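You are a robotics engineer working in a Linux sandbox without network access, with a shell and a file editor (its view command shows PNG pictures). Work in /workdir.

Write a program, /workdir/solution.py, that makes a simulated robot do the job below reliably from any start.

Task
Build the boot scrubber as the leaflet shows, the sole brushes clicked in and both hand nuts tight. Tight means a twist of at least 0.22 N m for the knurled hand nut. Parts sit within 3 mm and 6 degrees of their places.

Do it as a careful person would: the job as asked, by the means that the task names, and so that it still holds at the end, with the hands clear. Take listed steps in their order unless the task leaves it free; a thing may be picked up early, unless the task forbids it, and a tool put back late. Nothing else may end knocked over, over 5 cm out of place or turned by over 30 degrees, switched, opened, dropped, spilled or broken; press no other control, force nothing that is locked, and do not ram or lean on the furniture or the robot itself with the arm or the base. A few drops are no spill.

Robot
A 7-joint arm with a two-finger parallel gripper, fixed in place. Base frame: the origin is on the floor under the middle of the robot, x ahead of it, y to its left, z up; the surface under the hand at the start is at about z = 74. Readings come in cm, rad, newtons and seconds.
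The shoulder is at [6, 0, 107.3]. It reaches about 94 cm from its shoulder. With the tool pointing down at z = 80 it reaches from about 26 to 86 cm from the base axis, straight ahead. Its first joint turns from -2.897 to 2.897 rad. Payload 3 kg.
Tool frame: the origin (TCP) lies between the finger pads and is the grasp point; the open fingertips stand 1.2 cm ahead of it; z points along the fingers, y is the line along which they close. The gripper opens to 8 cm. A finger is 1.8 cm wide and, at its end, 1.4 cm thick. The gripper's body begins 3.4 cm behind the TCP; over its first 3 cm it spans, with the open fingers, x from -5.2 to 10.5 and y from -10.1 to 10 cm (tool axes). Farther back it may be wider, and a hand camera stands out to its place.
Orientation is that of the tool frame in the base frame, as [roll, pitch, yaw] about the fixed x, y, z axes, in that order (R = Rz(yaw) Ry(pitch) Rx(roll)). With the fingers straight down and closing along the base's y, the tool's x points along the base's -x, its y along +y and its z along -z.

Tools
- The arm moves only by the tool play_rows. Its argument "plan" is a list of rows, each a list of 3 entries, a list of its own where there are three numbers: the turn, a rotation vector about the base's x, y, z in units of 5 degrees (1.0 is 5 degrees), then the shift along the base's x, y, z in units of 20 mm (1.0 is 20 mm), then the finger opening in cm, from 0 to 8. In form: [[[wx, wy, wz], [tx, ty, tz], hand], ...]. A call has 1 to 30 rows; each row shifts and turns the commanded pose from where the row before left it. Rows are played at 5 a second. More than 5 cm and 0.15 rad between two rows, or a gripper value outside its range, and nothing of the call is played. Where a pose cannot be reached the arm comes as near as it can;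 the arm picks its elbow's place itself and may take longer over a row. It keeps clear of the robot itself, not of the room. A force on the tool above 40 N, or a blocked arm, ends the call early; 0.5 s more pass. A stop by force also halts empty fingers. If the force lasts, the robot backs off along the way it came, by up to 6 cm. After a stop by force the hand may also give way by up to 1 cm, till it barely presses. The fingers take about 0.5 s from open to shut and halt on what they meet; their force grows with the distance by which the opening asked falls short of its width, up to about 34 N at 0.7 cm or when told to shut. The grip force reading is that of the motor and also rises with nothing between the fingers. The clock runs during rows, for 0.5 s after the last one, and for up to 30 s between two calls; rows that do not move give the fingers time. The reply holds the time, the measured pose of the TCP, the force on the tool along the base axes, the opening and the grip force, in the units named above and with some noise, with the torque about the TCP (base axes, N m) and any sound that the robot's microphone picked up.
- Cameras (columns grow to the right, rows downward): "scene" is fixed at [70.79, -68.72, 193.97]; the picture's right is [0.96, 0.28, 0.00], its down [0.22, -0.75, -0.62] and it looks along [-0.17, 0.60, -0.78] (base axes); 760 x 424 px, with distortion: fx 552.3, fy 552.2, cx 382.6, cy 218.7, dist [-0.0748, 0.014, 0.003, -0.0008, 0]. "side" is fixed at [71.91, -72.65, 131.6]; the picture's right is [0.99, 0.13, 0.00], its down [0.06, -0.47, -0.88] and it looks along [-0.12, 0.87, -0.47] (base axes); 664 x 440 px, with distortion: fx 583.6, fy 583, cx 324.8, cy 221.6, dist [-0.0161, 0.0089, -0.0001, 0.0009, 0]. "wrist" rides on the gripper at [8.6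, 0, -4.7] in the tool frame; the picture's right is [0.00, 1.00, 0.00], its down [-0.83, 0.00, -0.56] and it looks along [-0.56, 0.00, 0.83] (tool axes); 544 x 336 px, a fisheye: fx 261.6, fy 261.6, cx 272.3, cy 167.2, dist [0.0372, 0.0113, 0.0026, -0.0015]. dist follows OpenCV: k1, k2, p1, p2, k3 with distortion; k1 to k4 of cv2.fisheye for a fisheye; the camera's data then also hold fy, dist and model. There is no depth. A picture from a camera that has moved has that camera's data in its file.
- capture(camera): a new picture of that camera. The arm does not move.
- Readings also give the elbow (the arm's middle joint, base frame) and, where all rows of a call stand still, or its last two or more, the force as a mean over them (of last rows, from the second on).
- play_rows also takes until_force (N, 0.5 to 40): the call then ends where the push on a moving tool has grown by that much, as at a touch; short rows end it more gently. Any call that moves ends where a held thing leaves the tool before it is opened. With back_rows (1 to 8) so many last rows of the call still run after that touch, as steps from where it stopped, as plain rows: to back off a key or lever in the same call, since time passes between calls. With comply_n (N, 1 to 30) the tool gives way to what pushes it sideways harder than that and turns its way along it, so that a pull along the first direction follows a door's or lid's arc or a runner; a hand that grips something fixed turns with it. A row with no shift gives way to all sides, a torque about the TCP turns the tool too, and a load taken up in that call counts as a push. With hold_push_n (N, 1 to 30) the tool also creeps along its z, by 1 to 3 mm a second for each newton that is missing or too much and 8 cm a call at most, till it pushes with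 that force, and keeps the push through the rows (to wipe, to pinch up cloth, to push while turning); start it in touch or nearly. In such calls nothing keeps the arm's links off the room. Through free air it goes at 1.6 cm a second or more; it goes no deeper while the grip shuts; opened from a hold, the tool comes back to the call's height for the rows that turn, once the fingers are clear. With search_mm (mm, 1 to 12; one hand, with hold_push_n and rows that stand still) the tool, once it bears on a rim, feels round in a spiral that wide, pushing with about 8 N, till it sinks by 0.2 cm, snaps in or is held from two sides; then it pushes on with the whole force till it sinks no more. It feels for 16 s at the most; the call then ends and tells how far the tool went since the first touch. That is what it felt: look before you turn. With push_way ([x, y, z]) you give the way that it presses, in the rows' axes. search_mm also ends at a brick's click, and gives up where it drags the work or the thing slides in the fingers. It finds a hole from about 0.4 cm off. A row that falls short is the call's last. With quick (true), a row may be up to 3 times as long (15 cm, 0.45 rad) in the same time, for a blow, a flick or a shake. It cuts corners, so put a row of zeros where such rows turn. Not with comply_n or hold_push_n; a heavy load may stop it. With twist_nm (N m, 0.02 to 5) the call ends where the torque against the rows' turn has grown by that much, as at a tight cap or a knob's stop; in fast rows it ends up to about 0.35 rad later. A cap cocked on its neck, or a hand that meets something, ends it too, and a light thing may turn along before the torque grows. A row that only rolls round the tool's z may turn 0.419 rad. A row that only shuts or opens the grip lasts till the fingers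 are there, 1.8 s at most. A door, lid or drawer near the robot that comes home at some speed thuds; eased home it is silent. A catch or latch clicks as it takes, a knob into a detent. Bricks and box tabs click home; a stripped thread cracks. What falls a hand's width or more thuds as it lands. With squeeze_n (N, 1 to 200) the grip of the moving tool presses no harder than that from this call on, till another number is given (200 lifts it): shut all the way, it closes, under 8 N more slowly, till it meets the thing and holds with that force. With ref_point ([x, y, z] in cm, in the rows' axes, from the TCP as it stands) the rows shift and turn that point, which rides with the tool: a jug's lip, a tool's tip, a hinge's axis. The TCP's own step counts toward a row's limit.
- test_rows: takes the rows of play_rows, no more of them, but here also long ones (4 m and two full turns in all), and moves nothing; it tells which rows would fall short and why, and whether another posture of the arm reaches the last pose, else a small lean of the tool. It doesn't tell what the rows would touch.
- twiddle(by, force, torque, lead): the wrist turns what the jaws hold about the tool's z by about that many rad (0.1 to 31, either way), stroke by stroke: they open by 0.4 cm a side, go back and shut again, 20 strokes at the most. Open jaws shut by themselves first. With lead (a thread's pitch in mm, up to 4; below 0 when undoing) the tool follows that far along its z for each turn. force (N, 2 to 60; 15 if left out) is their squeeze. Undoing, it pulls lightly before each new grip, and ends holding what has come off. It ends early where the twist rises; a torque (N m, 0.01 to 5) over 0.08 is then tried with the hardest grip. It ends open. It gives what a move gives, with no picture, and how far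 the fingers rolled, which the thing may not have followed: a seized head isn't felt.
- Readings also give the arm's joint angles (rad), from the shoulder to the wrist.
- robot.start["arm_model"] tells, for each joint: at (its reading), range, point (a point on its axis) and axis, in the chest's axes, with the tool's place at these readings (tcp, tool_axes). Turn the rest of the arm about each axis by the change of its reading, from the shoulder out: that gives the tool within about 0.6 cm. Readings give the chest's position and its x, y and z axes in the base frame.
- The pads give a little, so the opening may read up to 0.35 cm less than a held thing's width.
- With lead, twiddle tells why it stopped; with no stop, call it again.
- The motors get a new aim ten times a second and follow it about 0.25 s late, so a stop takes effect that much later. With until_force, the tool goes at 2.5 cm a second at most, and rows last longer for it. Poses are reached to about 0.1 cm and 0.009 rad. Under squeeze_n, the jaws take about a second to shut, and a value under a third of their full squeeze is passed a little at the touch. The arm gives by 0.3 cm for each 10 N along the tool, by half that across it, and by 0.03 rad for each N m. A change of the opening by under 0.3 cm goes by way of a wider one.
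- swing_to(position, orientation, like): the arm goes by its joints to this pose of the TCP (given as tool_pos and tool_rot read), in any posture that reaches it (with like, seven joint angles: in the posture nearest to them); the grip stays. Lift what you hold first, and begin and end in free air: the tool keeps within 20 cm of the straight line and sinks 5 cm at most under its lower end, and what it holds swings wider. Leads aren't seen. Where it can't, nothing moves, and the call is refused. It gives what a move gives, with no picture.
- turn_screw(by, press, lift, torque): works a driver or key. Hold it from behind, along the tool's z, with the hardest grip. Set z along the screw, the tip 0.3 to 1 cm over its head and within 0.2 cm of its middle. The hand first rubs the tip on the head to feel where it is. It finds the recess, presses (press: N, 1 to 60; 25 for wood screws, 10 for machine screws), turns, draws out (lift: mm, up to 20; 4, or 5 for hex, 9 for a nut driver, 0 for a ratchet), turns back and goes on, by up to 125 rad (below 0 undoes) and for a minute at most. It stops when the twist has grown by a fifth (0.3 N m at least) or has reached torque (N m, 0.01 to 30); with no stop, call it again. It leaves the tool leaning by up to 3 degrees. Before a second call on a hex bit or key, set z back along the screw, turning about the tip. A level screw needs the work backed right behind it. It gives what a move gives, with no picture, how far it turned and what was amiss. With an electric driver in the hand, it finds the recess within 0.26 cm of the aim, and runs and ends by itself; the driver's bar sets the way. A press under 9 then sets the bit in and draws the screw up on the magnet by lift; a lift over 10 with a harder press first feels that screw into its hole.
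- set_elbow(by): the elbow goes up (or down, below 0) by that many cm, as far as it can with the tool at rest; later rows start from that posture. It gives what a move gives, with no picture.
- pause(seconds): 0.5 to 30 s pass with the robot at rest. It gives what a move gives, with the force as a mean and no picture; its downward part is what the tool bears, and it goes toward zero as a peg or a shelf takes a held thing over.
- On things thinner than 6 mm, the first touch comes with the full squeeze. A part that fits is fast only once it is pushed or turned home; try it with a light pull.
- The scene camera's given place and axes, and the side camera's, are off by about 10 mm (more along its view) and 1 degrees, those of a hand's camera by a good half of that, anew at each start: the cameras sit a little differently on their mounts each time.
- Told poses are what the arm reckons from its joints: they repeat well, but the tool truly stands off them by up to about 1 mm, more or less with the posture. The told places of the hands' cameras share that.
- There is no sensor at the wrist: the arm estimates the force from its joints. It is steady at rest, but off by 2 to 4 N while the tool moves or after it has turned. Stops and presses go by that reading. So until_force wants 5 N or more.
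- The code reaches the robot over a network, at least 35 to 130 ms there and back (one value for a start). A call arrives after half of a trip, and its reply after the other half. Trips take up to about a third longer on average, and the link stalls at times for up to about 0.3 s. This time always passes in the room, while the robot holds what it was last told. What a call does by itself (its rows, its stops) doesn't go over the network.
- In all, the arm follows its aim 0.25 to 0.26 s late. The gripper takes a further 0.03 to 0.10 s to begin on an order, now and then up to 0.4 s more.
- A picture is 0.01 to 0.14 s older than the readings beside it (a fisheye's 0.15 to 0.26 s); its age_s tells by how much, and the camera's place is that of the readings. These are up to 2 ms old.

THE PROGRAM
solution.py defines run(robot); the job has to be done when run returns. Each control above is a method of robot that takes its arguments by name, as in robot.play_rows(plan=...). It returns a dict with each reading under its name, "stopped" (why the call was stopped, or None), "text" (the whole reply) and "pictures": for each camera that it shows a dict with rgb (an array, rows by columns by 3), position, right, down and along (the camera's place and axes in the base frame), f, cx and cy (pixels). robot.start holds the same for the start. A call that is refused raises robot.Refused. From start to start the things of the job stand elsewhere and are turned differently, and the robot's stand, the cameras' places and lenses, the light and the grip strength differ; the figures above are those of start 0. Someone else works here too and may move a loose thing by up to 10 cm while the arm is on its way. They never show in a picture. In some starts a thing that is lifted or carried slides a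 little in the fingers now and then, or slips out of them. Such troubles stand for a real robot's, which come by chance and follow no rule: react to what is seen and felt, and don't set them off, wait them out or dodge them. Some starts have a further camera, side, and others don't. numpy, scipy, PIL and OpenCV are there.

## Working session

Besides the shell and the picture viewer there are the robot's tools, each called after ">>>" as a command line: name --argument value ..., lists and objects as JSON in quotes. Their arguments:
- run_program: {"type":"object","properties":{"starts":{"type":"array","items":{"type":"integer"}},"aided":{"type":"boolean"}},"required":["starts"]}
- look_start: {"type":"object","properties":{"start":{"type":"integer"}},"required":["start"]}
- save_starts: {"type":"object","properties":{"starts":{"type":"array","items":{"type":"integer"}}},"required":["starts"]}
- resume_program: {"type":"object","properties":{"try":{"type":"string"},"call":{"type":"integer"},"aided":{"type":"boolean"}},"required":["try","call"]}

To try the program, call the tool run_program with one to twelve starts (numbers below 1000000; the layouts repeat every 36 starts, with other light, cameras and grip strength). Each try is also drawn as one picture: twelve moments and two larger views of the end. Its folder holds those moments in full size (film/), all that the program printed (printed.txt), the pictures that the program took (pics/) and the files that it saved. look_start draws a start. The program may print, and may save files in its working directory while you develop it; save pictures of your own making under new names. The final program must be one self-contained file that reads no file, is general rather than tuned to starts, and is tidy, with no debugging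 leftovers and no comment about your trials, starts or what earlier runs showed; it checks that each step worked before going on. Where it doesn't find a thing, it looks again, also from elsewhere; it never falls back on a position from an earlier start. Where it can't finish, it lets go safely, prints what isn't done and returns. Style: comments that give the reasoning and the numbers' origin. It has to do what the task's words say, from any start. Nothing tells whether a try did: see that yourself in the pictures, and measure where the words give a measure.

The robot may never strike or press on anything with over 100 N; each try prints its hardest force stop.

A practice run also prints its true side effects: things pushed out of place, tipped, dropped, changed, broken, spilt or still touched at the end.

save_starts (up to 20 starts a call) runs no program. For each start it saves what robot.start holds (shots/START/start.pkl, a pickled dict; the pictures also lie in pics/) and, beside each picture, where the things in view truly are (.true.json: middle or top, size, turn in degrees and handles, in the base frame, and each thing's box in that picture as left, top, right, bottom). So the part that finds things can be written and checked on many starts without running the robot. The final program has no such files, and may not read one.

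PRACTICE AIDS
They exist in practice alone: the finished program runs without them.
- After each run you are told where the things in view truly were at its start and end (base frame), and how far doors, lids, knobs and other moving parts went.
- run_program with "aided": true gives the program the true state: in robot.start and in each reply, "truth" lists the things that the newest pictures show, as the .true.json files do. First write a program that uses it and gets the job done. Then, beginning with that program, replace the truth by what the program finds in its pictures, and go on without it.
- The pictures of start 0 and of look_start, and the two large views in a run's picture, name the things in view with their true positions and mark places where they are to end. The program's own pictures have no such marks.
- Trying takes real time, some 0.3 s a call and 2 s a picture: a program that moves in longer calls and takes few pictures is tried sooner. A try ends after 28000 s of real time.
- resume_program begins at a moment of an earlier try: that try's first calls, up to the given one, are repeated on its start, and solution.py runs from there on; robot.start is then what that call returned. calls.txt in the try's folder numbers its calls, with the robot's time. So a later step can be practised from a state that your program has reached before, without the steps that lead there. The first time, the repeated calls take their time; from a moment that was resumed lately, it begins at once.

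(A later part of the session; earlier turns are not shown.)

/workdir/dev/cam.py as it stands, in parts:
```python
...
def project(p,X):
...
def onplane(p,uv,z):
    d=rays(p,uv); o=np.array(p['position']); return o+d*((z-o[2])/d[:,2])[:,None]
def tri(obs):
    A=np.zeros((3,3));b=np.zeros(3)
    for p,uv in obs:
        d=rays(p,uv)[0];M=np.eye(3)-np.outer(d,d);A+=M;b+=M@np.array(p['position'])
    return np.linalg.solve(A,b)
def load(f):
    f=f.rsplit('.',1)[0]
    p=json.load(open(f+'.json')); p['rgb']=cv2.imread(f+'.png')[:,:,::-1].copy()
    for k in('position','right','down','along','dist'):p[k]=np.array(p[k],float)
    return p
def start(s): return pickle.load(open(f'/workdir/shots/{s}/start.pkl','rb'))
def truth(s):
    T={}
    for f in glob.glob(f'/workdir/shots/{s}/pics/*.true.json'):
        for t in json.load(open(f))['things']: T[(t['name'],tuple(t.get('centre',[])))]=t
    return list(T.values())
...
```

View /workdir/view/a.png

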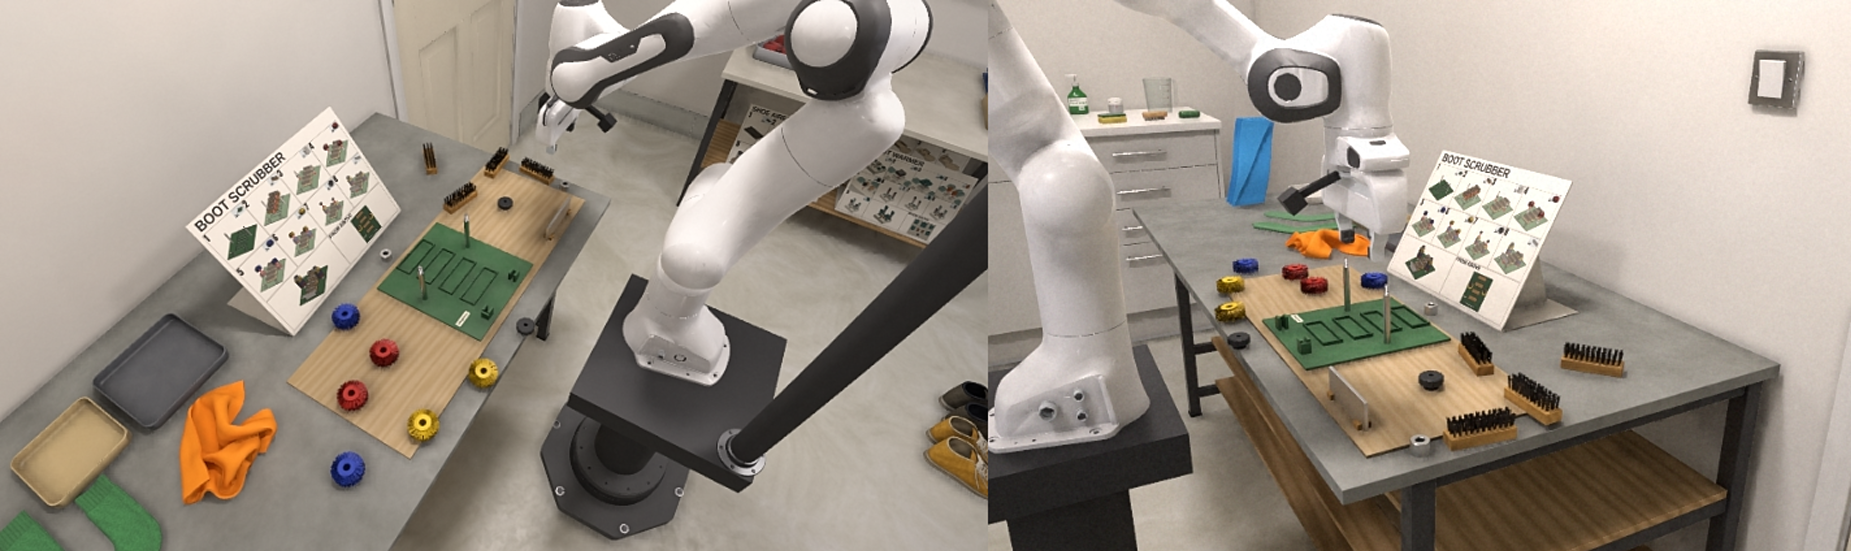

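```bash
cd /workdir/dev; python3 -c "
from cam import *
d=start(15)
a=d['pictures']['scene'];b=d['pictures']['side']
for u,v in [((186,226),(1441,151)),((331,107),(1573,178)),((401,211),(1503,329)),((292,335),(1389,272)),((466,214),(1387,284)),((420,266),(1346,259))]:
    print(tri([(a,np.array(u)/1.3),(b,(np.array(v)-[988,0])/1.3)]).round(1))
print(onplane(a,np.array([(288,381),(410,458),(376,289),(449,222),(534,259),(476,340),(609,200),(377,113)])/1.3,74.6).round(1))
print(d['arm_model'])
"
python3 - <<'E'
import sys; sys.path.insert(0,'/workdir/dev')
from cam import *
# parts in plate frame
P={0:([54.1,17.3],-45)}
for s in range(36):
    T=truth(s)
    pl=[t for t in T if 'plate' in t['name']]
    bar=[t for t in T if 'mud' in t['name']]
    if not pl: continue
    c=np.array(pl[0]['centre'][:2]);a=np.radians(pl[0]['yaw']);R=np.array([[np.cos(a),np.sin(a)],[-np.sin(a),np.cos(a)]])
    print(s,' | '.join(n[:6]+' '+' '.join('(%.0f,%.0f)'%tuple(R@(np.array(t['centre'][:2])-c)) for t in T if t['name']==n) for n in ['mud bar','spacer sleeve','knurled hand nut','sole brush','bristle ring']), bar[0]['yaw']-pl[0]['yaw'])
E
```

```text
[89.3 40.8 99.8]
[ 92.2  -1.4 100.5]
[77.6 -2.6 73.9]
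[75.3 39.5 73. ]
[55.3 -0.  85.5]
[55.4 17.4 85.1]
[[ 68.6  48.   74.6]
 [ 38.3  48.1  74.6]
 [ 67.9  20.7  74.6]
 [ 65.5  -5.6  74.6]
 [ 41.1  -5.3  74.6]
 [ 41.1  20.8  74.6]
 [ 33.5 -33.9  74.6]
 [113.  -35.6  74.6]]
{'at': [-0.0014, -0.42795, -0.50423, 2.66529, -0.26442, 0.87319, -0.29426], 'range': [[-2.86234, 2.86234], [-1.72788, 1.72788], [-2.86234, 2.86234], [0.10472, 3.03687], [-2.86234, 2.86234], [-0.57596, 3.12414], [-3.64774, 2.07694]], 'point': [[6.0, 0.0, 0.0], [6.0, 0.0, 0.0], [-7.11, 0.02, 28.75], [-0.55, -3.98, 31.75], [31.89, -16.07, 13.2], [31.89, -16.07, 13.2], [40.32, -18.63, 2.51]], 'axis': [[0.0, 0.0, 1.0], [0.0014, 1.0, 0.0], [-0.415, 0.0006, 0.9098], [0.4408, 0.8749, 0.2005], [0.7337, -0.2225, -0.642], [0.2903, 0.9569, 0.0001], [0.0005, -0.0001, -1.0]], 'slides': [False, False, False, False, False, False, False], 'tcp': [40.33, -18.63, -7.49], 'tool_axes': [[-1.0, 0.0002, -0.0005], [0.0002, 1.0, -0.0001], [0.0005, -0.0001, -1.0]]}
1 mud ba (27,-13) | spacer (-16,1) (16,-3) | knurle (36,14) (20,-17) | sole b (20,18) (25,9) (32,-0) (32,-7) | bristl (-44,2) (-18,16) (-30,27) (-25,-6) (-37,-13) (-25,-16) 0.0
2 mud ba (27,-13) | spacer (34,7) (31,-18) | knurle (14,-18) (7,17) | sole b (21,7) (17,-6) (31,-8) (42,-1) | bristl (-28,1) (-18,4) (-38,-10) (-26,23) (-36,16) (-40,2) 0.0
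3 mud ba (27,-13) | spacer (26,23) (16,-10) | knurle (41,14) (16,1) | sole b (16,14) (32,6) (32,-0) (32,-7) | bristl (-18,1) (-18,16) (-45,-15) (-47,2) (-36,7) (-28,-9) 0.0
5 mud ba (27,-13) | spacer (33,20) (30,-19) | knurle (16,-13) (41,-11) | sole b (20,13) (32,6) (32,-0) (33,30) | bristl (-48,-7) (-21,17) (-36,-2) (-18,-4) (-37,10) (-24,-16) 0.0
6 mud ba (27,-12) | spacer (41,-0) (24,-4) | knurle (4,19) (23,3) | sole b (30,15) (39,6) (37,-7) (19,-17) | bristl (-45,4) (-24,17) (-34,-16) (-19,0) (-31,3) (-23,-12) 0.0
7 mud ba (27,-12) | spacer (16,14) (17,19) | knurle (22,13) (-3,-18) | sole b (30,21) (25,3) (31,11) (36,-6) | bristl (-20,3) (-15,19) (-23,-18) (-17,-7) (-33,13) (-39,-11) 0.0
8 mud ba (27,-13) | spacer (19,13) (40,-9) | knurle (42,5) (26,-18) | sole b (32,15) (27,6) (32,-0) (13,18) | bristl (-43,-13) (-20,-14) (-32,-16) (-47,1) (-32,15) (-20,2) 0.0
10 mud ba (27,-13) | spacer (-1,19) (41,21) | knurle (41,-10) (17,-7) | sole b (37,8) (30,24) (38,-2) (23,9) | bristl (-30,-2) (-27,-17) (-25,10) (-18,1) (-25,25) (-37,8) 0.0
11 mud ba (27,-13) | spacer (31,-7) (31,13) | knurle (-2,18) (17,4) | sole b (42,15) (26,2) (23,22) (35,2) | bristl (-22,-18) (-20,10) (-21,-1) (-43,-14) (-33,12) (-31,-18) 0.0
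12 mud ba (27,-13) | spacer (-7,20) (26,34) | knurle (25,12) (16,-15) | sole b (38,13) (36,2) (36,-15) (32,-7) | bristl (-38,-0) (-23,11) (-38,-16) (-23,-4) (-33,11) (-18,-17) 0.0
13 mud ba (27,-12) | spacer (41,-5) (26,16) | knurle (31,8) (23,10) | sole b (35,23) (41,11) (32,-0) (32,-7) | bristl (-33,7) (-19,-1) (-46,2) (-40,-10) (-33,17) (-17,-11) 0.0
14 mud ba (27,-13) | spacer (19,13) (30,20) | knurle (20,-3) (13,20) | sole b (37,19) (40,5) (29,0) (28,9) | bristl (-30,8) (-33,-1) (-17,11) (-20,-0) (-25,26) (-34,-12) 0.0
15 mud ba (27,-13) | spacer (41,-8) (-3,18) | knurle (26,2) (-4,-20) | sole b (31,29) (38,11) (42,1) (22,12) | bristl (-35,1) (-22,14) (-33,-14) (-24,2) (-46,-7) (-18,-18) 0.0
16 mud ba (27,-13) | spacer (42,1) (19,-4) | knurle (4,-20) (13,18) | sole b (35,14) (35,-17) (32,4) (32,-7) | bristl (-30,26) (-28,-17) (-20,8) (-40,-5) (-31,5) (-23,-9) 0.0
17 mud ba (27,-13) | spacer (28,-7) (25,12) | knurle (21,-1) (20,-8) | sole b (33,9) (30,21) (37,-3) (37,-13) | bristl (-21,-14) (-17,9) (-32,-17) (-18,1) (-29,-4) (-44,-7) 0.0
18 mud ba (27,-12) | spacer (20,18) (-1,17) | knurle (16,-18) (-0,-17) | sole b (31,19) (31,-7) (39,16) (41,-9) | bristl (-33,-18) (-18,17) (-20,-16) (-19,1) (-31,10) (-35,21) 0.0
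19 mud ba (27,-13) | spacer (17,17) (42,8) | knurle (36,8) (33,-17) | sole b (35,16) (27,8) (32,-0) (32,-7) | bristl (-32,-2) (-23,-1) (-37,-14) (-44,-4) (-29,12) (-29,-17) 0.0
20 mud ba (27,-13) | spacer (30,23) (21,16) | knurle (17,5) (39,0) | sole b (27,14) (32,2) (26,-19) (32,-7) | bristl (-24,-17) (-31,10) (-35,-16) (-21,0) (-29,23) (-41,-5) 0.0
23 mud ba (27,-13) | spacer (17,13) (20,18) | knurle (22,3) (17,-10) | sole b (36,9) (33,21) (10,-18) (38,0) | bristl (-23,-3) (-23,8) (-37,-13) (-34,16) (-44,4) (-21,-17) 0.0
24 mud ba (27,-13) | spacer (23,11) (39,-12) | knurle (42,11) (39,-19) | sole b (28,19) (36,17) (26,1) (32,-7) | bristl (-34,-3) (-31,9) (-34,-13) (-25,-0) (-27,27) (-23,-14) 0.0
25 mud ba (27,-13) | spacer (30,8) (40,16) | knurle (2,20) (20,-3) | sole b (32,17) (16,-15) (37,7) (29,-2) | bristl (-26,23) (-31,-15) (-46,1) (-27,2) (-36,16) (-45,-9) 0.0
26 mud ba (27,-13) | spacer (21,18) (27,-5) | knurle (40,15) (16,-8) | sole b (28,18) (32,6) (32,-0) (28,-18) | bristl (-38,4) (-17,17) (-29,-8) (-32,15) (-48,-8) (-19,-13) 0.0
27 mud ba (27,-13) | spacer (12,19) (23,-3) | knurle (22,16) (23,-18) | sole b (32,14) (35,6) (42,-6) (32,-7) | bristl (-41,-15) (-18,8) (-44,-3) (-23,19) (-33,2) (-28,-14) 0.0
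28 mud ba (27,-13) | spacer (17,-19) (40,16) | knurle (16,16) (15,0) | sole b (33,26) (30,3) (31,-9) (34,-17) | bristl (-33,-2) (-17,-16) (-49,-2) (-28,-13) (-37,18) (-36,-18) 0.0
29 mud ba (27,-13) | spacer (32,26) (41,-7) | knurle (25,17) (16,-8) | sole b (35,-6) (32,6) (15,-18) (28,-5) | bristl (-38,-0) (-25,27) (-37,-14) (-23,0) (-35,10) (-24,-15) 0.0
30 mud ba (27,-13) | spacer (14,-17) (3,19) | knurle (39,-13) (18,-8) | sole b (30,15) (32,6) (32,-0) (32,-7) | bristl (-25,24) (-21,9) (-43,-10) (-39,10) (-24,-7) (-31,-6) 0.0
31 mud ba (27,-13) | spacer (18,-4) (25,-17) | knurle (0,18) (19,-17) | sole b (29,12) (13,19) (31,3) (40,-8) | bristl (-37,-0) (-28,17) (-22,-14) (-41,-15) (-36,15) (-22,-0) 0.0
32 mud ba (27,-13) | spacer (13,19) (22,-19) | knurle (16,9) (19,-6) | sole b (32,8) (29,26) (32,-0) (32,-7) | bristl (-34,11) (-46,4) (-17,-16) (-28,-13) (-19,11) (-45,-9) 0.0
33 mud ba (27,-13) | spacer (26,-16) (41,13) | knurle (-5,-18) (26,-6) | sole b (10,19) (31,15) (39,-4) (18,4) | bristl (-33,22) (-40,1) (-34,-14) (-28,1) (-19,0) (-22,-13) 0.0
34 mud ba (27,-12) | spacer (29,19) (37,-9) | knurle (23,-8) (21,-18) | sole b (30,29) (37,3) (41,15) (35,-18) | bristl (-41,3) (-44,-14) (-24,-13) (-24,12) (-32,3) (-35,13) 0.0
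35 mud ba (27,-13) | spacer (35,11) (39,15) | knurle (29,-18) (9,-18) | sole b (34,28) (32,6) (20,-8) (36,-6) | bristl (-39,10) (-17,13) (-36,-14) (-29,24) (-40,1) (-20,2) 0.0
```

```bash
cd /workdir; cat > dev/base0.py <<'E'
import numpy as np, cv2, time, pickle
from scipy.spatial.transform import Rotation as Rot
DOWN=np.diag([-1.,1,-1])
def Rz(a): return Rot.from_euler('z',a,degrees=True).as_matrix()
def Ry(a): return Rot.from_euler('y',a,degrees=True).as_matrix()
def Rx(a): return Rot.from_euler('x',a,degrees=True).as_matrix()
CAM=np.array([8.6,0,-4.7]); ALONG=np.array([-.56,0,.83]); ALONG/=np.linalg.norm(ALONG)
class Arm:
    def __init__(s,robot):
        s.r=robot; s.take(robot.start); s.hand=8.0
    def take(s,d,say=False):
        s.d=d; s.p=np.array(d['tool_pos'],float); s.R=Rot.from_euler('xyz',d['tool_rot']).as_matrix()
        if say: print(' | '.join(l for l in d['text'].split('\n') if not l.startswith(('chest','elbow','truth'))))
        elif d.get('stopped'): print('STOP',d['stopped'])
        return d
    def rows(s,p,R,step=4.0,ang=0.14,hand=None):
        if hand is not None: s.hand=hand
        w=Rot.from_matrix(R@s.R.T).as_rotvec(); t=np.array(p)-s.p
        n=int(max(1,np.ceil(np.linalg.norm(t)/step),np.ceil(np.linalg.norm(w)/ang)))
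        return [[list(np.degrees(w)/5/n),list(t/2/n),s.hand]]*n
    def go(s,p,R=None,step=4.0,hand=None,say=False,still=0,**kw):
        R=s.R if R is None else R
        rows=s.rows(p,R,step,hand=hand)
        rows+=[[[0,0,0],[0,0,0],s.hand]]*still
        for i in range(0,len(rows),30):
            d=s.take(s.r.play_rows(plan=rows[i:i+30],**kw),say)
            if d['stopped']: break
        return d
    def still(s,n=3,hand=None,say=True,**kw):
        if hand is not None: s.hand=hand
        return s.take(s.r.play_rows(plan=[[[0,0,0],[0,0,0],s.hand]]*n,**kw),say)
    def look(s,target,dist,R,**kw):
        c=np.array(target)-R@ALONG*dist
        s.go(c-R@CAM,R,still=1,**kw)
        return s.r.capture(camera='wrist')
E
cat dev/base0.py > solution.py; cat >> solution.py <<'E'
def run(robot):
    a=Arm(robot)
    print([m for m in dir(robot) if not m.startswith('_')])
    d=a.go([45,9,105],DOWN,say=True)
    print(d.keys(), d['pictures'].keys())
    d=robot.capture(camera='wrist'); print(d.keys(), d['text'])
    R=Ry(-26)@DOWN
    up=np.array([.5,0,.866]); c=np.array([83.7,19,87])
    a.look(c,27,R,say=True)
    for v,ys in ((6,(15.7,5.2,-5.2,-15.7)),(-2,(-15.7,-5.2,5.2,15.7))):
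        for y in ys:
            a.look(c+up*v+[0,y,0],15,R,say=True)
    R=Ry(-10)@DOWN
    for y in (10,-10):
        a.look(c+up*-10+[0,y,0],17,R,say=True)
    a.go([50,9,103],DOWN)
    a.look([50.5,9,75],30,Ry(34)@DOWN,say=True)
    a.look([50.5,9,75],22,Ry(15)@DOWN,say=True)
    a.look([41,9,75],16,Ry(0)@DOWN,say=True)
    a.look([55.4,0,82],16,Ry(0)@DOWN,say=True)
    a.look([63,-12.5,76],15,Ry(0)@DOWN,say=True)
    a.look([52.3,-16.8,76],13,Ry(0)@DOWN,say=True)
    a.go(a.p+[0,0,6])
    a.look([38,-18,77],16,Ry(0)@DOWN,say=True)
    a.go([37,-31.7,88])
    a.look([42.4,-31.7,75],15,Ry(0)@DOWN,say=True)
    a.go([37,-31.7,100])
    a.go([42,33,100])
    a.look([52.1,33.4,76],14,Ry(0)@DOWN,say=True)
E
```

```text
(no output)
```

>>> run_program --starts '[15]' --aided true

```text
start 15: the program ran to its end; ended at 46 s after 47 calls; force stops 0; side effects: none; picture: runs/004_start15/film.png
truly, at the start (base frame, cm): spacer sleeve middle [42.4, -31.7, 75.0], turned -145.0 degrees; bristle ring middle [51.6, 43.9, 75.8], turned -120.0 degrees; bristle ring middle [64.5, 30.5, 75.8], turned 79.0 degrees; bristle ring middle [36.7, 41.9, 75.8], turned 149.0 degrees; spacer sleeve middle [68.1, 12.0, 75.0], turned 162.0 degrees; bristle ring middle [52.1, 33.4, 75.8], turned 8.0 degrees; bristle ring middle [43.6, 55.1, 75.2], turned -87.0 degrees; bristle ring middle [32.7, 27.2, 75.5], turned -46.0 degrees; mud bar middle [38.0, -18.0, 76.8], turned -90.0 degrees; sole brush middle [79.3, -22.2, 75.9], turned -49.0 degrees; sole brush middle [62.0, -29.5, 76.5], turned -87.0 degrees; sole brush middle [51.2, -32.6, 75.9], turned 173.0 degrees; sole brush middle [63.0, -12.5, 76.5], turned 77.0 degrees; knurled hand nut middle [52.3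, -16.8, 75.6], turned -114.0 degrees; knurled hand nut middle [30.6, 13.3, 75.0], turned 36.0 degrees; boot scrubber plate middle [50.5, 9.0, 80.3], turned -90.0 degrees
truly, at the end (base frame, cm): spacer sleeve middle [42.4, -31.7, 75.0], turned -145.0 degrees; bristle ring middle [51.6, 43.9, 75.8], turned -120.0 degrees; bristle ring middle [64.5, 30.5, 75.8], turned 79.0 degrees; bristle ring middle [36.7, 41.9, 75.8], turned 149.0 degrees; spacer sleeve middle [68.1, 12.0, 75.0], turned 162.0 degrees; bristle ring middle [52.1, 33.4, 75.8], turned 8.0 degrees; bristle ring middle [43.6, 55.1, 75.2], turned -87.0 degrees; bristle ring middle [32.7, 27.2, 75.5], turned -46.0 degrees; mud bar middle [38.0, -18.0, 76.8], turned -90.0 degrees; sole brush middle [79.3, -22.2, 75.9], turned -49.0 degrees; sole brush middle [62.0, -29.5, 76.5], turned -87.0 degrees; sole brush middle [51.2, -32.6, 75.9], turned 173.0 degrees; sole brush middle [63.0, -12.5, 76.5], turned 77.0 degrees; knurled hand nut middle [52.3, -16.8, 75.6], turned -114.0 degrees; knurled hand nut middle [30.6, 13.3, 75.0], turned 36.0 degrees; boot scrubber plate middle [50.5, 9.0, 80.3], turned -90.0 degrees
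.2 | tool_pos: [50.46, 8.98, 89.04] | tool_rot: [-3.142, -0.265, 3.136] | contact_force: [-0.7, -0.1, -0.1] | wrist_torque: [0.01, -0.09, 0.13] | opening: 7.99 | grasp_force: 0.1 | joint angles: [0.12, 0.148, 0.063, 2.36, 0.051, 0.895, 0.152] | joints allow a turn about the tool's z of: [1.92, -3.84]
clock: 27.7 | tool_pos: [40.62, 9.01, 83.49] | tool_rot: [-3.135, 0.0, -3.138] | contact_force: [-0.1, -0.5, -0.2] | wrist_torque: [-0.01, -0.01, 0.07] | opening: 7.99 | grasp_force: 0.0 | joint angles: [0.161, 0.007, 0.093, 2.854, -0.024, 0.281, 0.274] | joints allow a turn about the tool's z of: [1.745, -3.84]
clock: 29.5 | tool_pos: [55.09, 0.01, 90.63] | tool_rot: [3.14, 0.001, 3.14] | contact_force: [-0.6, 0.5, 0.2] | wrist_torque: [-0.09, -0.06, 0.09] | opening: 7.99 | grasp_force: 0.0 | joint angles: [0.026, 0.099, -0.026, 2.426, 0.007, 0.613, -0.003] | joints allow a turn about the tool's z of: [2.094, -3.665]
clock: 31.4 | tool_pos: [63.11, -12.47, 83.6] | tool_rot: [3.14, 0.001, 3.141] | contact_force: [0.3, 1.0, -0.8] | wrist_torque: [-0.07, 0.16, 0.09] | opening: 7.99 | grasp_force: 0.1 | joint angles: [-0.14, 0.468, -0.075, 2.091, 0.065, 0.583, -0.258] | joints allow a turn about the tool's z of: [2.967, -4.014]
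clock: 32.8 | tool_pos: [53.71, -16.83, 82.13] | tool_rot: [3.14, 0.003, 3.14] | contact_force: [0.2, 0.3, 0.5] | wrist_torque: [0.1, -0.02, 0.18] | opening: 7.99 | grasp_force: 0.0 | joint angles: [-0.236, 0.342, -0.093, 2.374, 0.082, 0.424, -0.398] | joints allow a turn about the tool's z of: [3.142, -4.014]
clock: 35.6 | tool_pos: [37.66, -17.95, 85.57] | tool_rot: [3.14, -0.001, -3.141] | contact_force: [0.1, 0.6, 0.5] | wrist_torque: [-0.05, -0.08, 0.1] | opening: 7.99 | grasp_force: 0.1 | joint angles: [-0.316, -0.059, -0.209, 2.838, -0.031, 0.365, -0.494] | joints allow a turn about the tool's z of: [2.618, -3.142]
clock: 38.3 | tool_pos: [42.64, -31.61, 82.74] | tool_rot: [-3.14, -0.003, -3.141] | contact_force: [-0.6, -0.3, -0.2] | wrist_torque: [-0.13, -0.05, 0.2] | opening: 7.99 | grasp_force: 0.1 | joint angles: [-0.421, 0.295, -0.265, 2.445, 0.18, 0.419, -0.84] | joints allow a turn about the tool's z of: [3.491, -3.665]
clock: 45.9 | tool_pos: [52.83, 33.31, 82.85] | tool_rot: [3.138, 0.0, -3.141] | contact_force: [-1.0, 0.1, 0.1] | wrist_torque: [-0.02, -0.04, 0.09] | opening: 7.99 | grasp_force: 0.0 | joint angles: [0.176, 0.51, 0.429, 2.115, -0.37, 0.586, 0.869] | joints allow a turn about the tool's z of: [2.094, -4.887]
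```

```bash
cd /workdir; ls runs/004_start15 runs/004_start15/pics runs/004_start15/film| tr '\n' ' '; head -c 2500 runs/004_start15/printed.txt; head -5 runs/004_start15/calls.txt | cut -c1-300
cat > dev/mont.py <<'E'
import sys,cv2,numpy as np
def mont(fs,out,cols=2,s=1.0,label=True):
    ims=[]
    for f in fs:
        im=cv2.imread(f) if isinstance(f,str) else f
        if s!=1: im=cv2.resize(im,None,fx=s,fy=s,interpolation=cv2.INTER_CUBIC if s>1 else cv2.INTER_AREA)
        if isinstance(f,str) and label: cv2.putText(im,f.split('/')[-1][:9],(3,14),0,.5,(0,255,255),1)
        ims.append(im)
    h=max(i.shape[0] for i in ims);w=max(i.shape[1] for i in ims)
    rows=(len(ims)+cols-1)//cols
    M=np.zeros((rows*h,cols*w,3),np.uint8)
    for k,i in enumerate(ims): M[k//cols*h:k//cols*h+i.shape[0],k%cols*w:k%cols*w+i.shape[1]]=i
    cv2.imwrite('/workdir/view/'+out+'.png',M)
if __name__=='__main__': mont(sys.argv[4:],sys.argv[1],int(sys.argv[2]),float(sys.argv[3]))
E
```

```text
runs/004_start15: calls.txt film film.png pics printed.txt solution.py  runs/004_start15/film: 00_0s.png 01_6s.png 02_6s.png 03_13s.png 04_19s.png 05_25s.png 06_25s.png 07_31s.png 08_37s.png 09_44s.png 10_44s.png 11_46s.png  runs/004_start15/pics: 000_scene.json 000_scene.png 000_side.json 000_side.png 000_wrist.json 000_wrist.png 002_wrist.json 002_wrist.png 004_wrist.json 004_wrist.png 007_wrist.json 007_wrist.png 009_wrist.json 009_wrist.png 011_wrist.json 011_wrist.png 013_wrist.json 013_wrist.png 016_wrist.json 016_wrist.png 018_wrist.json 018_wrist.png 020_wrist.json 020_wrist.png 022_wrist.json 022_wrist.png 025_wrist.json 025_wrist.png 027_wrist.json 027_wrist.png 031_wrist.json 031_wrist.png 033_wrist.json 033_wrist.png 035_wrist.json 035_wrist.png 037_wrist.json 037_wrist.png 040_wrist.json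 040_wrist.png 042_wrist.json 042_wrist.png 045_wrist.json 045_wrist.png 049_wrist.json 049_wrist.png 054_wrist.json 054_wrist.png ['Refused', 'start']
clock: 2.2 | tool_pos: [44.97, 9.0, 104.99] | tool_rot: [-3.138, 0.0, 3.14] | contact_force: [0.6, -0.5, -0.2] | wrist_torque: [-0.09, 0.03, 0.17] | opening: 7.99 | grasp_force: 0.0 | joint angles: [0.274, -0.428, -0.044, 2.567, -0.024, 1.002, 0.248] | joints allow a turn about the tool's z of: [2.618, -4.712]
dict_keys(['stopped', 'text', 'clock', 'tool_pos', 'tool_rot', 'contact_force', 'wrist_torque', 'opening', 'grasp_force', 'joint angles', 'elbow', "joints allow a turn about the tool's z of", 'chest position', 'chest axes', 'truth', 'pictures']) dict_keys([])
dict_keys(['stopped', 'text', 'taken', 'truth', 'pictures']) taken
clock: 4.4 | tool_pos: [70.06, 19.02, 100.04] | tool_rot: [3.136, 0.45, 3.138] | contact_force: [-1.2, 0.8, -0.9] | wrist_torque: [-0.02, -0.17, 0.23] | opening: 7.99 | grasp_force: 0.1 | joint angles: [0.3, 0.278, -0.012, 2.04, -0.3, 0.407, 0.543] | joints allow a turn about the tool's z of: [2.443, -4.538]
clock: 6.5 | tool_pos: [83.57, 34.64, 99.23] | tool_rot: [-3.138, 0.452, -3.14] | contact_force: [-1.7, -0.9, 0.1] | wrist_torque: [0.01, -0.13, 0.11] | opening: 7.99 | grasp_force: 0.1 | joint angles: [0.442, 0.901, 0.01, 1.031, -0.276, 0.817, 0.593] | joints allow a turn about the tool's z of: [1.745, -4.363]
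clock: 8.1 | tool_pos: [83.49, 24.18, 99.26] | tool_rot: [3.142, 0.461, -3.14] | contact_force: [-0.1, 0.0, -1.0] | wrist_torque: [-0.03, -0.08, 0.13] | opening: 7.99 | grasp_force: 0.0 | joint angles: [0.304, 0.714, 0.017, 1.365, -0.253, 0.637, 0.485] | joints allow a turn about the tool's z of: [2.094, -4.363]
clock: 9.7 | tool_pos: [83.47, 13.79, 99.21] | tool_rot: [3.138, 0.45, 3.141] | contact_force: [-0.3, -0.3, -0.6] | wrist_torque: [-0.03, 0.0, 0.11] | opening: 7.99 | grasp_force: 0.1 | joint angles: [0.141, 0.627, 0.049, 1.518, -0.192, 0.559, 0.314] | joints allow a turn about the tool's z of: [2.269, -4.363]
clock: 11.1 | tool_pos: [83.52, 3.31, 99.31] | tool_rot: [-3.136, 0.456, -3.136] | contact_force: [-1.0, 1.0, -0.1] | wrist_torque: [-0.09, -0.05, 0.08] | opening: 7.99 | grasp_force: 0.2 | joint angles: [-0.026, 0.586, 0.082, 1.59, -0.126, 0.513, 0.122] | joints allow a turn about the tool's z of: [2.443, -4.189]
clock: 12.6 | tool_pos: [79.5, 3.32, 92.25] | tool_rot: [3.138, 0.452, -3.14] | contact_force: [-0.3, -0.8, -0.3] | wrist_torque: [-0.06, 0.06, 0.24] | opening: 7.99 | grasp_force: 0.1 | joint angles: [-0.019, 0.581, 0.065, 1.801, -0.14, 0.311, 0.147] | joints allow a turn a1 2.2 s play_rows
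2 2.2 s capture
3 4.4 s play_rows
4 4.5 s capture
5 6.5 s play_rows
```

```bash
cd /workdir/dev; cat > leaf.py <<'E'
from cam import *
from mont import mont
up=np.array([.5,0,.866]); c=np.array([83.7,19,87]); rt=np.array([0,-1,0.])
def rect(n,u0,v0,w,h,ppc):
    p=load(f'../runs/004_start15/pics/{n:03d}_wrist.png')
    U,V=np.meshgrid(u0+np.arange(-w/2,w/2,1/ppc),v0-np.arange(-h/2,h/2,1/ppc))
    m=project(p,c+U[...,None]*rt+V[...,None]*up).astype(np.float32)
    return cv2.remap(p['rgb'],m[...,0],m[...,1],cv2.INTER_CUBIC)[:,:,::-1].copy()
mont([rect(4,0,0,48,36,25)],'a',1)
mont([rect(n,u,6,13,11,55) for n,u in zip((7,9,11,13),(-15.7,-5.2,5.2,15.7))],'b',2)
mont([rect(n,u,-2,13,11,55) for n,u in zip((22,20,18,16),(-15.7,-5.2,5.2,15.7))],'c',2)
mont([rect(n,u,-10,16,12,50) for n,u in zip((25,27),(-10,10))],'d',2)
E
python3 leaf.py
```

```text
(no output)
```

View /workdir/view/a.png

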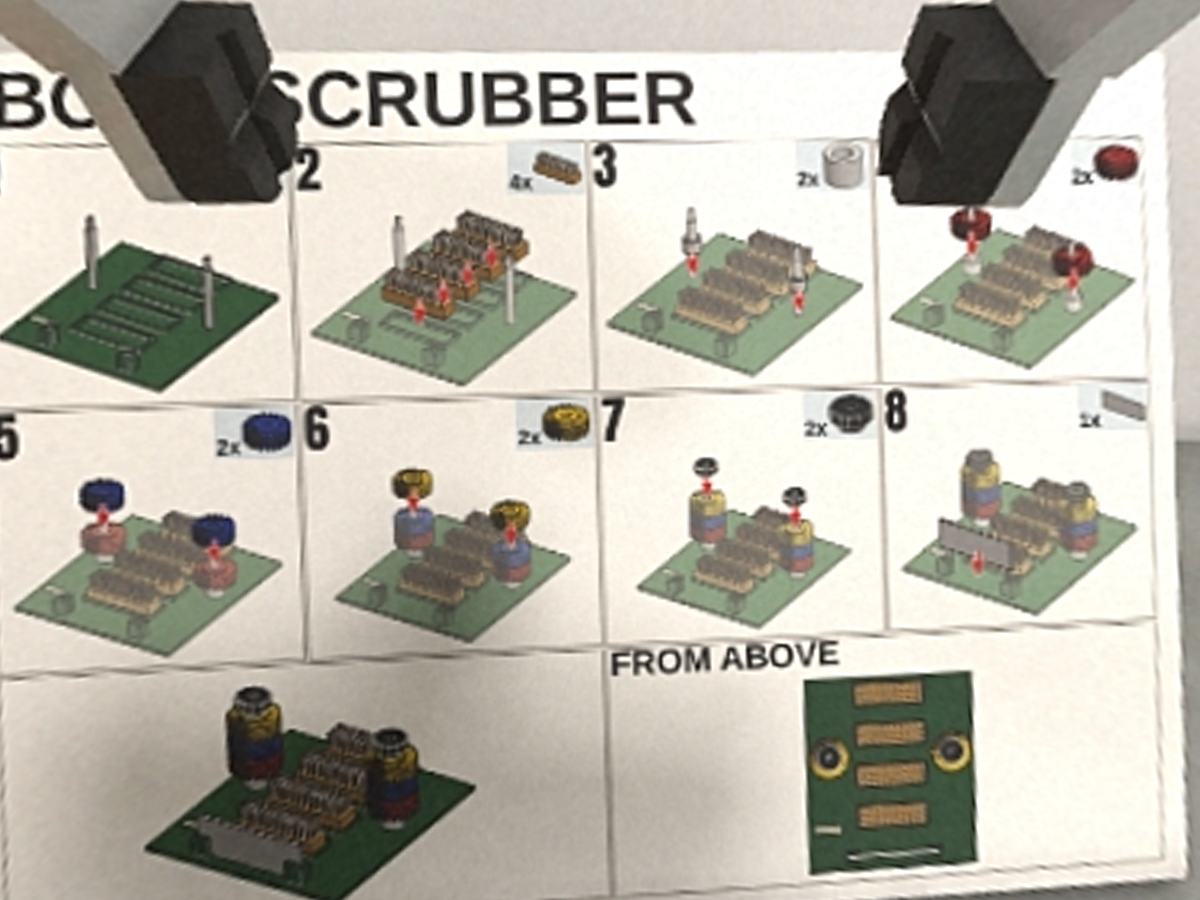

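View /workdir/view/b.png

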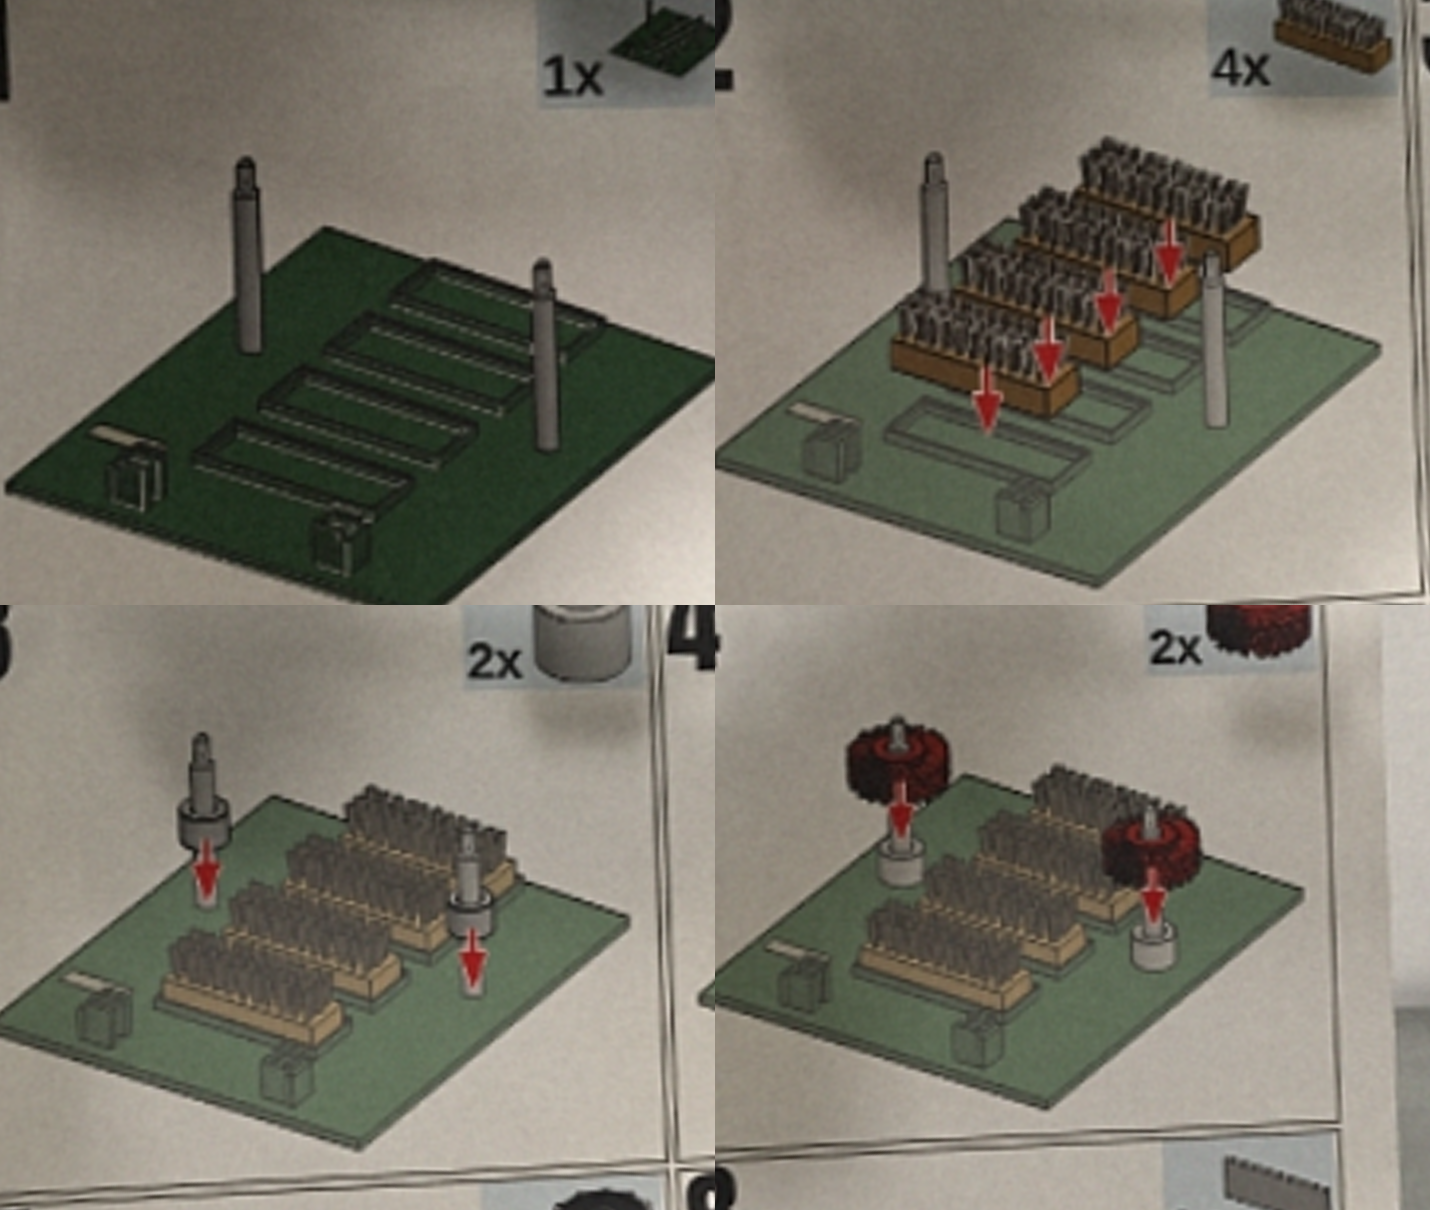

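View /workdir/view/c.png

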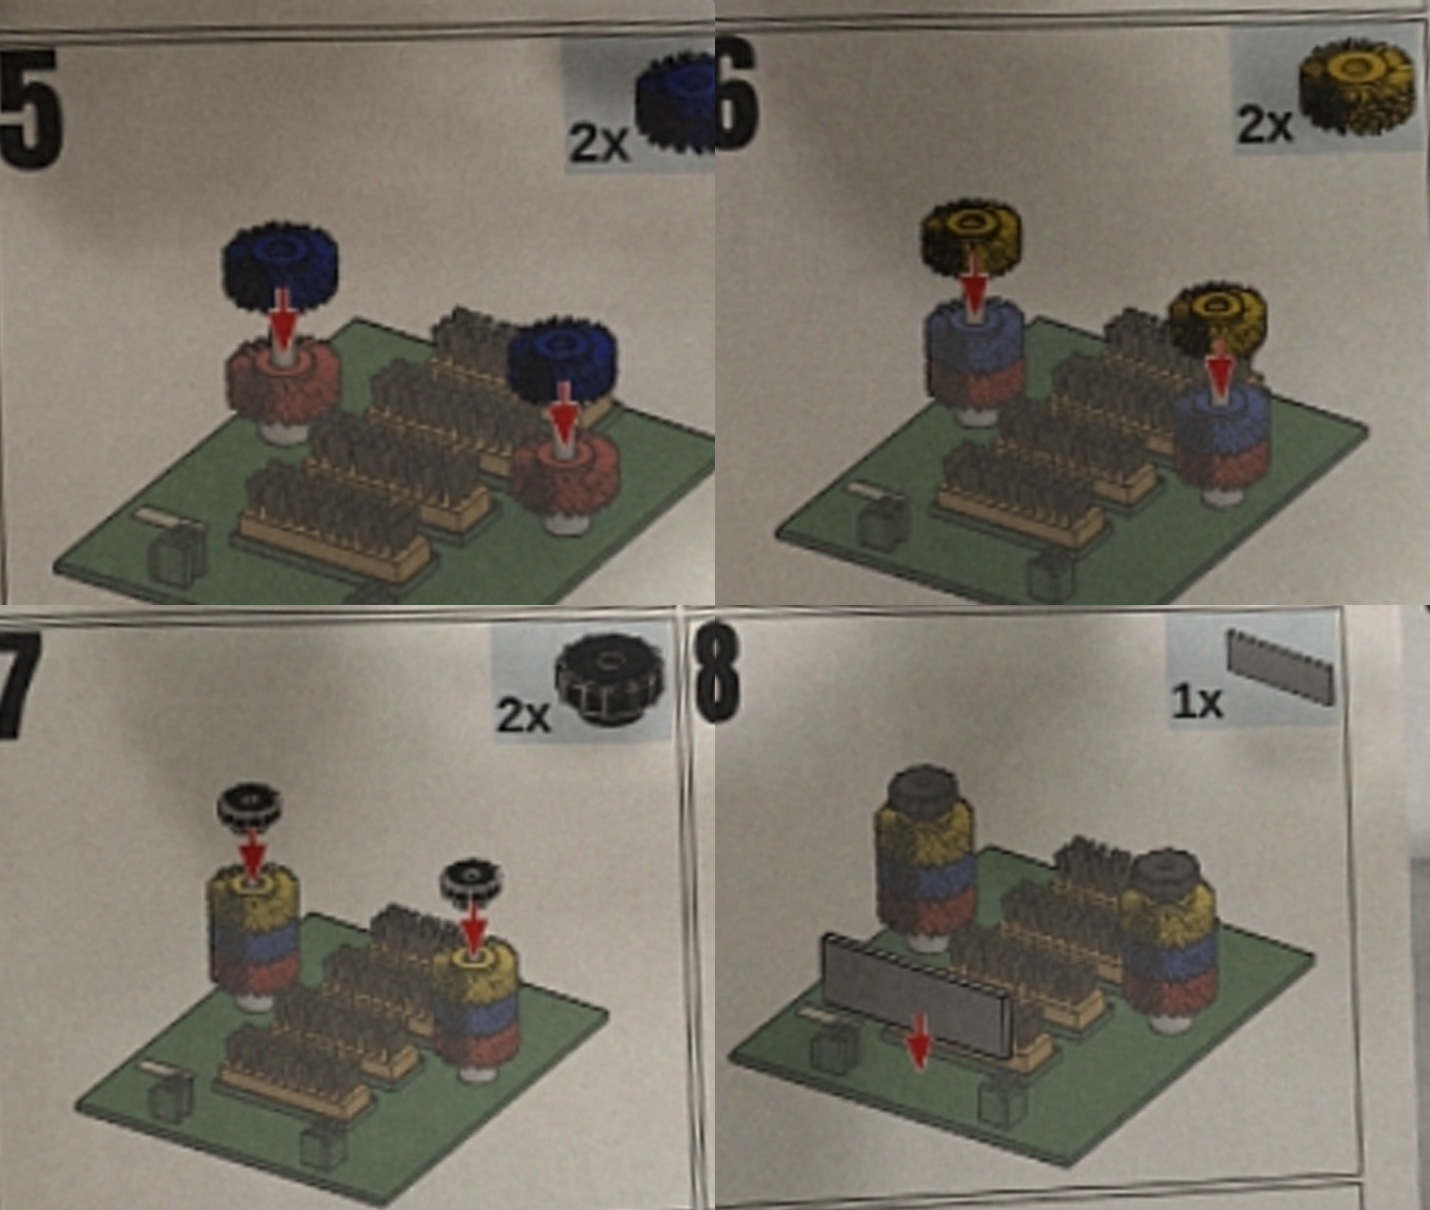

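View /workdir/view/d.png

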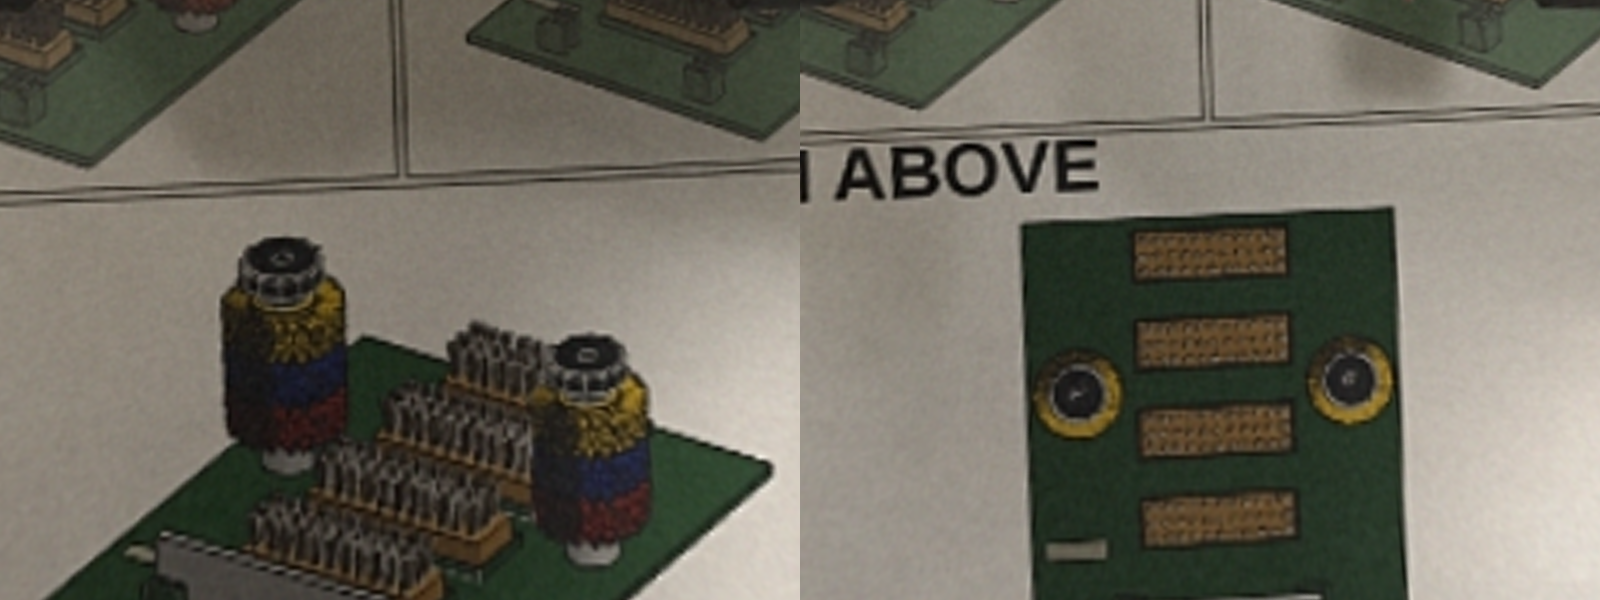

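```bash
cd /workdir/dev; python3 mont.py a 3 1.1 ../runs/004_start15/pics/0{31,33,35,37,40,42,45,49,54}_wrist.png
cat > leaf2.py <<'E'
from cam import *
from mont import mont
def plate(s):
    T=truth(s); bar=[t for t in T if 'mud' in t['name']][0]
    pl=[t for t in T if 'plate' in t['name']]
    a=np.radians(bar['yaw']);R=np.array([[np.cos(a),-np.sin(a),0],[np.sin(a),np.cos(a),0],[0,0,1]])
    c=np.r_[pl[0]['centre'][:2],0] if pl else np.r_[bar['centre'][:2],0]-R@[27,-12.5,0]
    return c,R
if __name__=='__main__':
  ims=[]
  for s in range(40):
    c,R=plate(s); d=start(s); best=None
    C=c+R@[-10,33.2,87]; up=R@[0,.5,.866]; rt=R@[1,0,0]; n=R@[0,-.866,.5]
    for k in('scene','side'):
        p=d['pictures'][k]; v=p['position']-C; sc=v@n/np.linalg.norm(v)**3
        if best is None or sc>best[0]: best=(sc,p)
    p=best[1]
    U,V=np.meshgrid(np.arange(-26,26,1/4.),-np.arange(-18,18,1/4.))
    m=project(p,C+U[...,None]*rt+V[...,None]*up).astype(np.float32)
    ims.append(cv2.remap(p['rgb'],m[...,0],m[...,1],cv2.INTER_CUBIC)[:,:,::-1].copy())
  mont(ims,'b',7)
E
python3 leaf2.py
```

```text
(no output)
```

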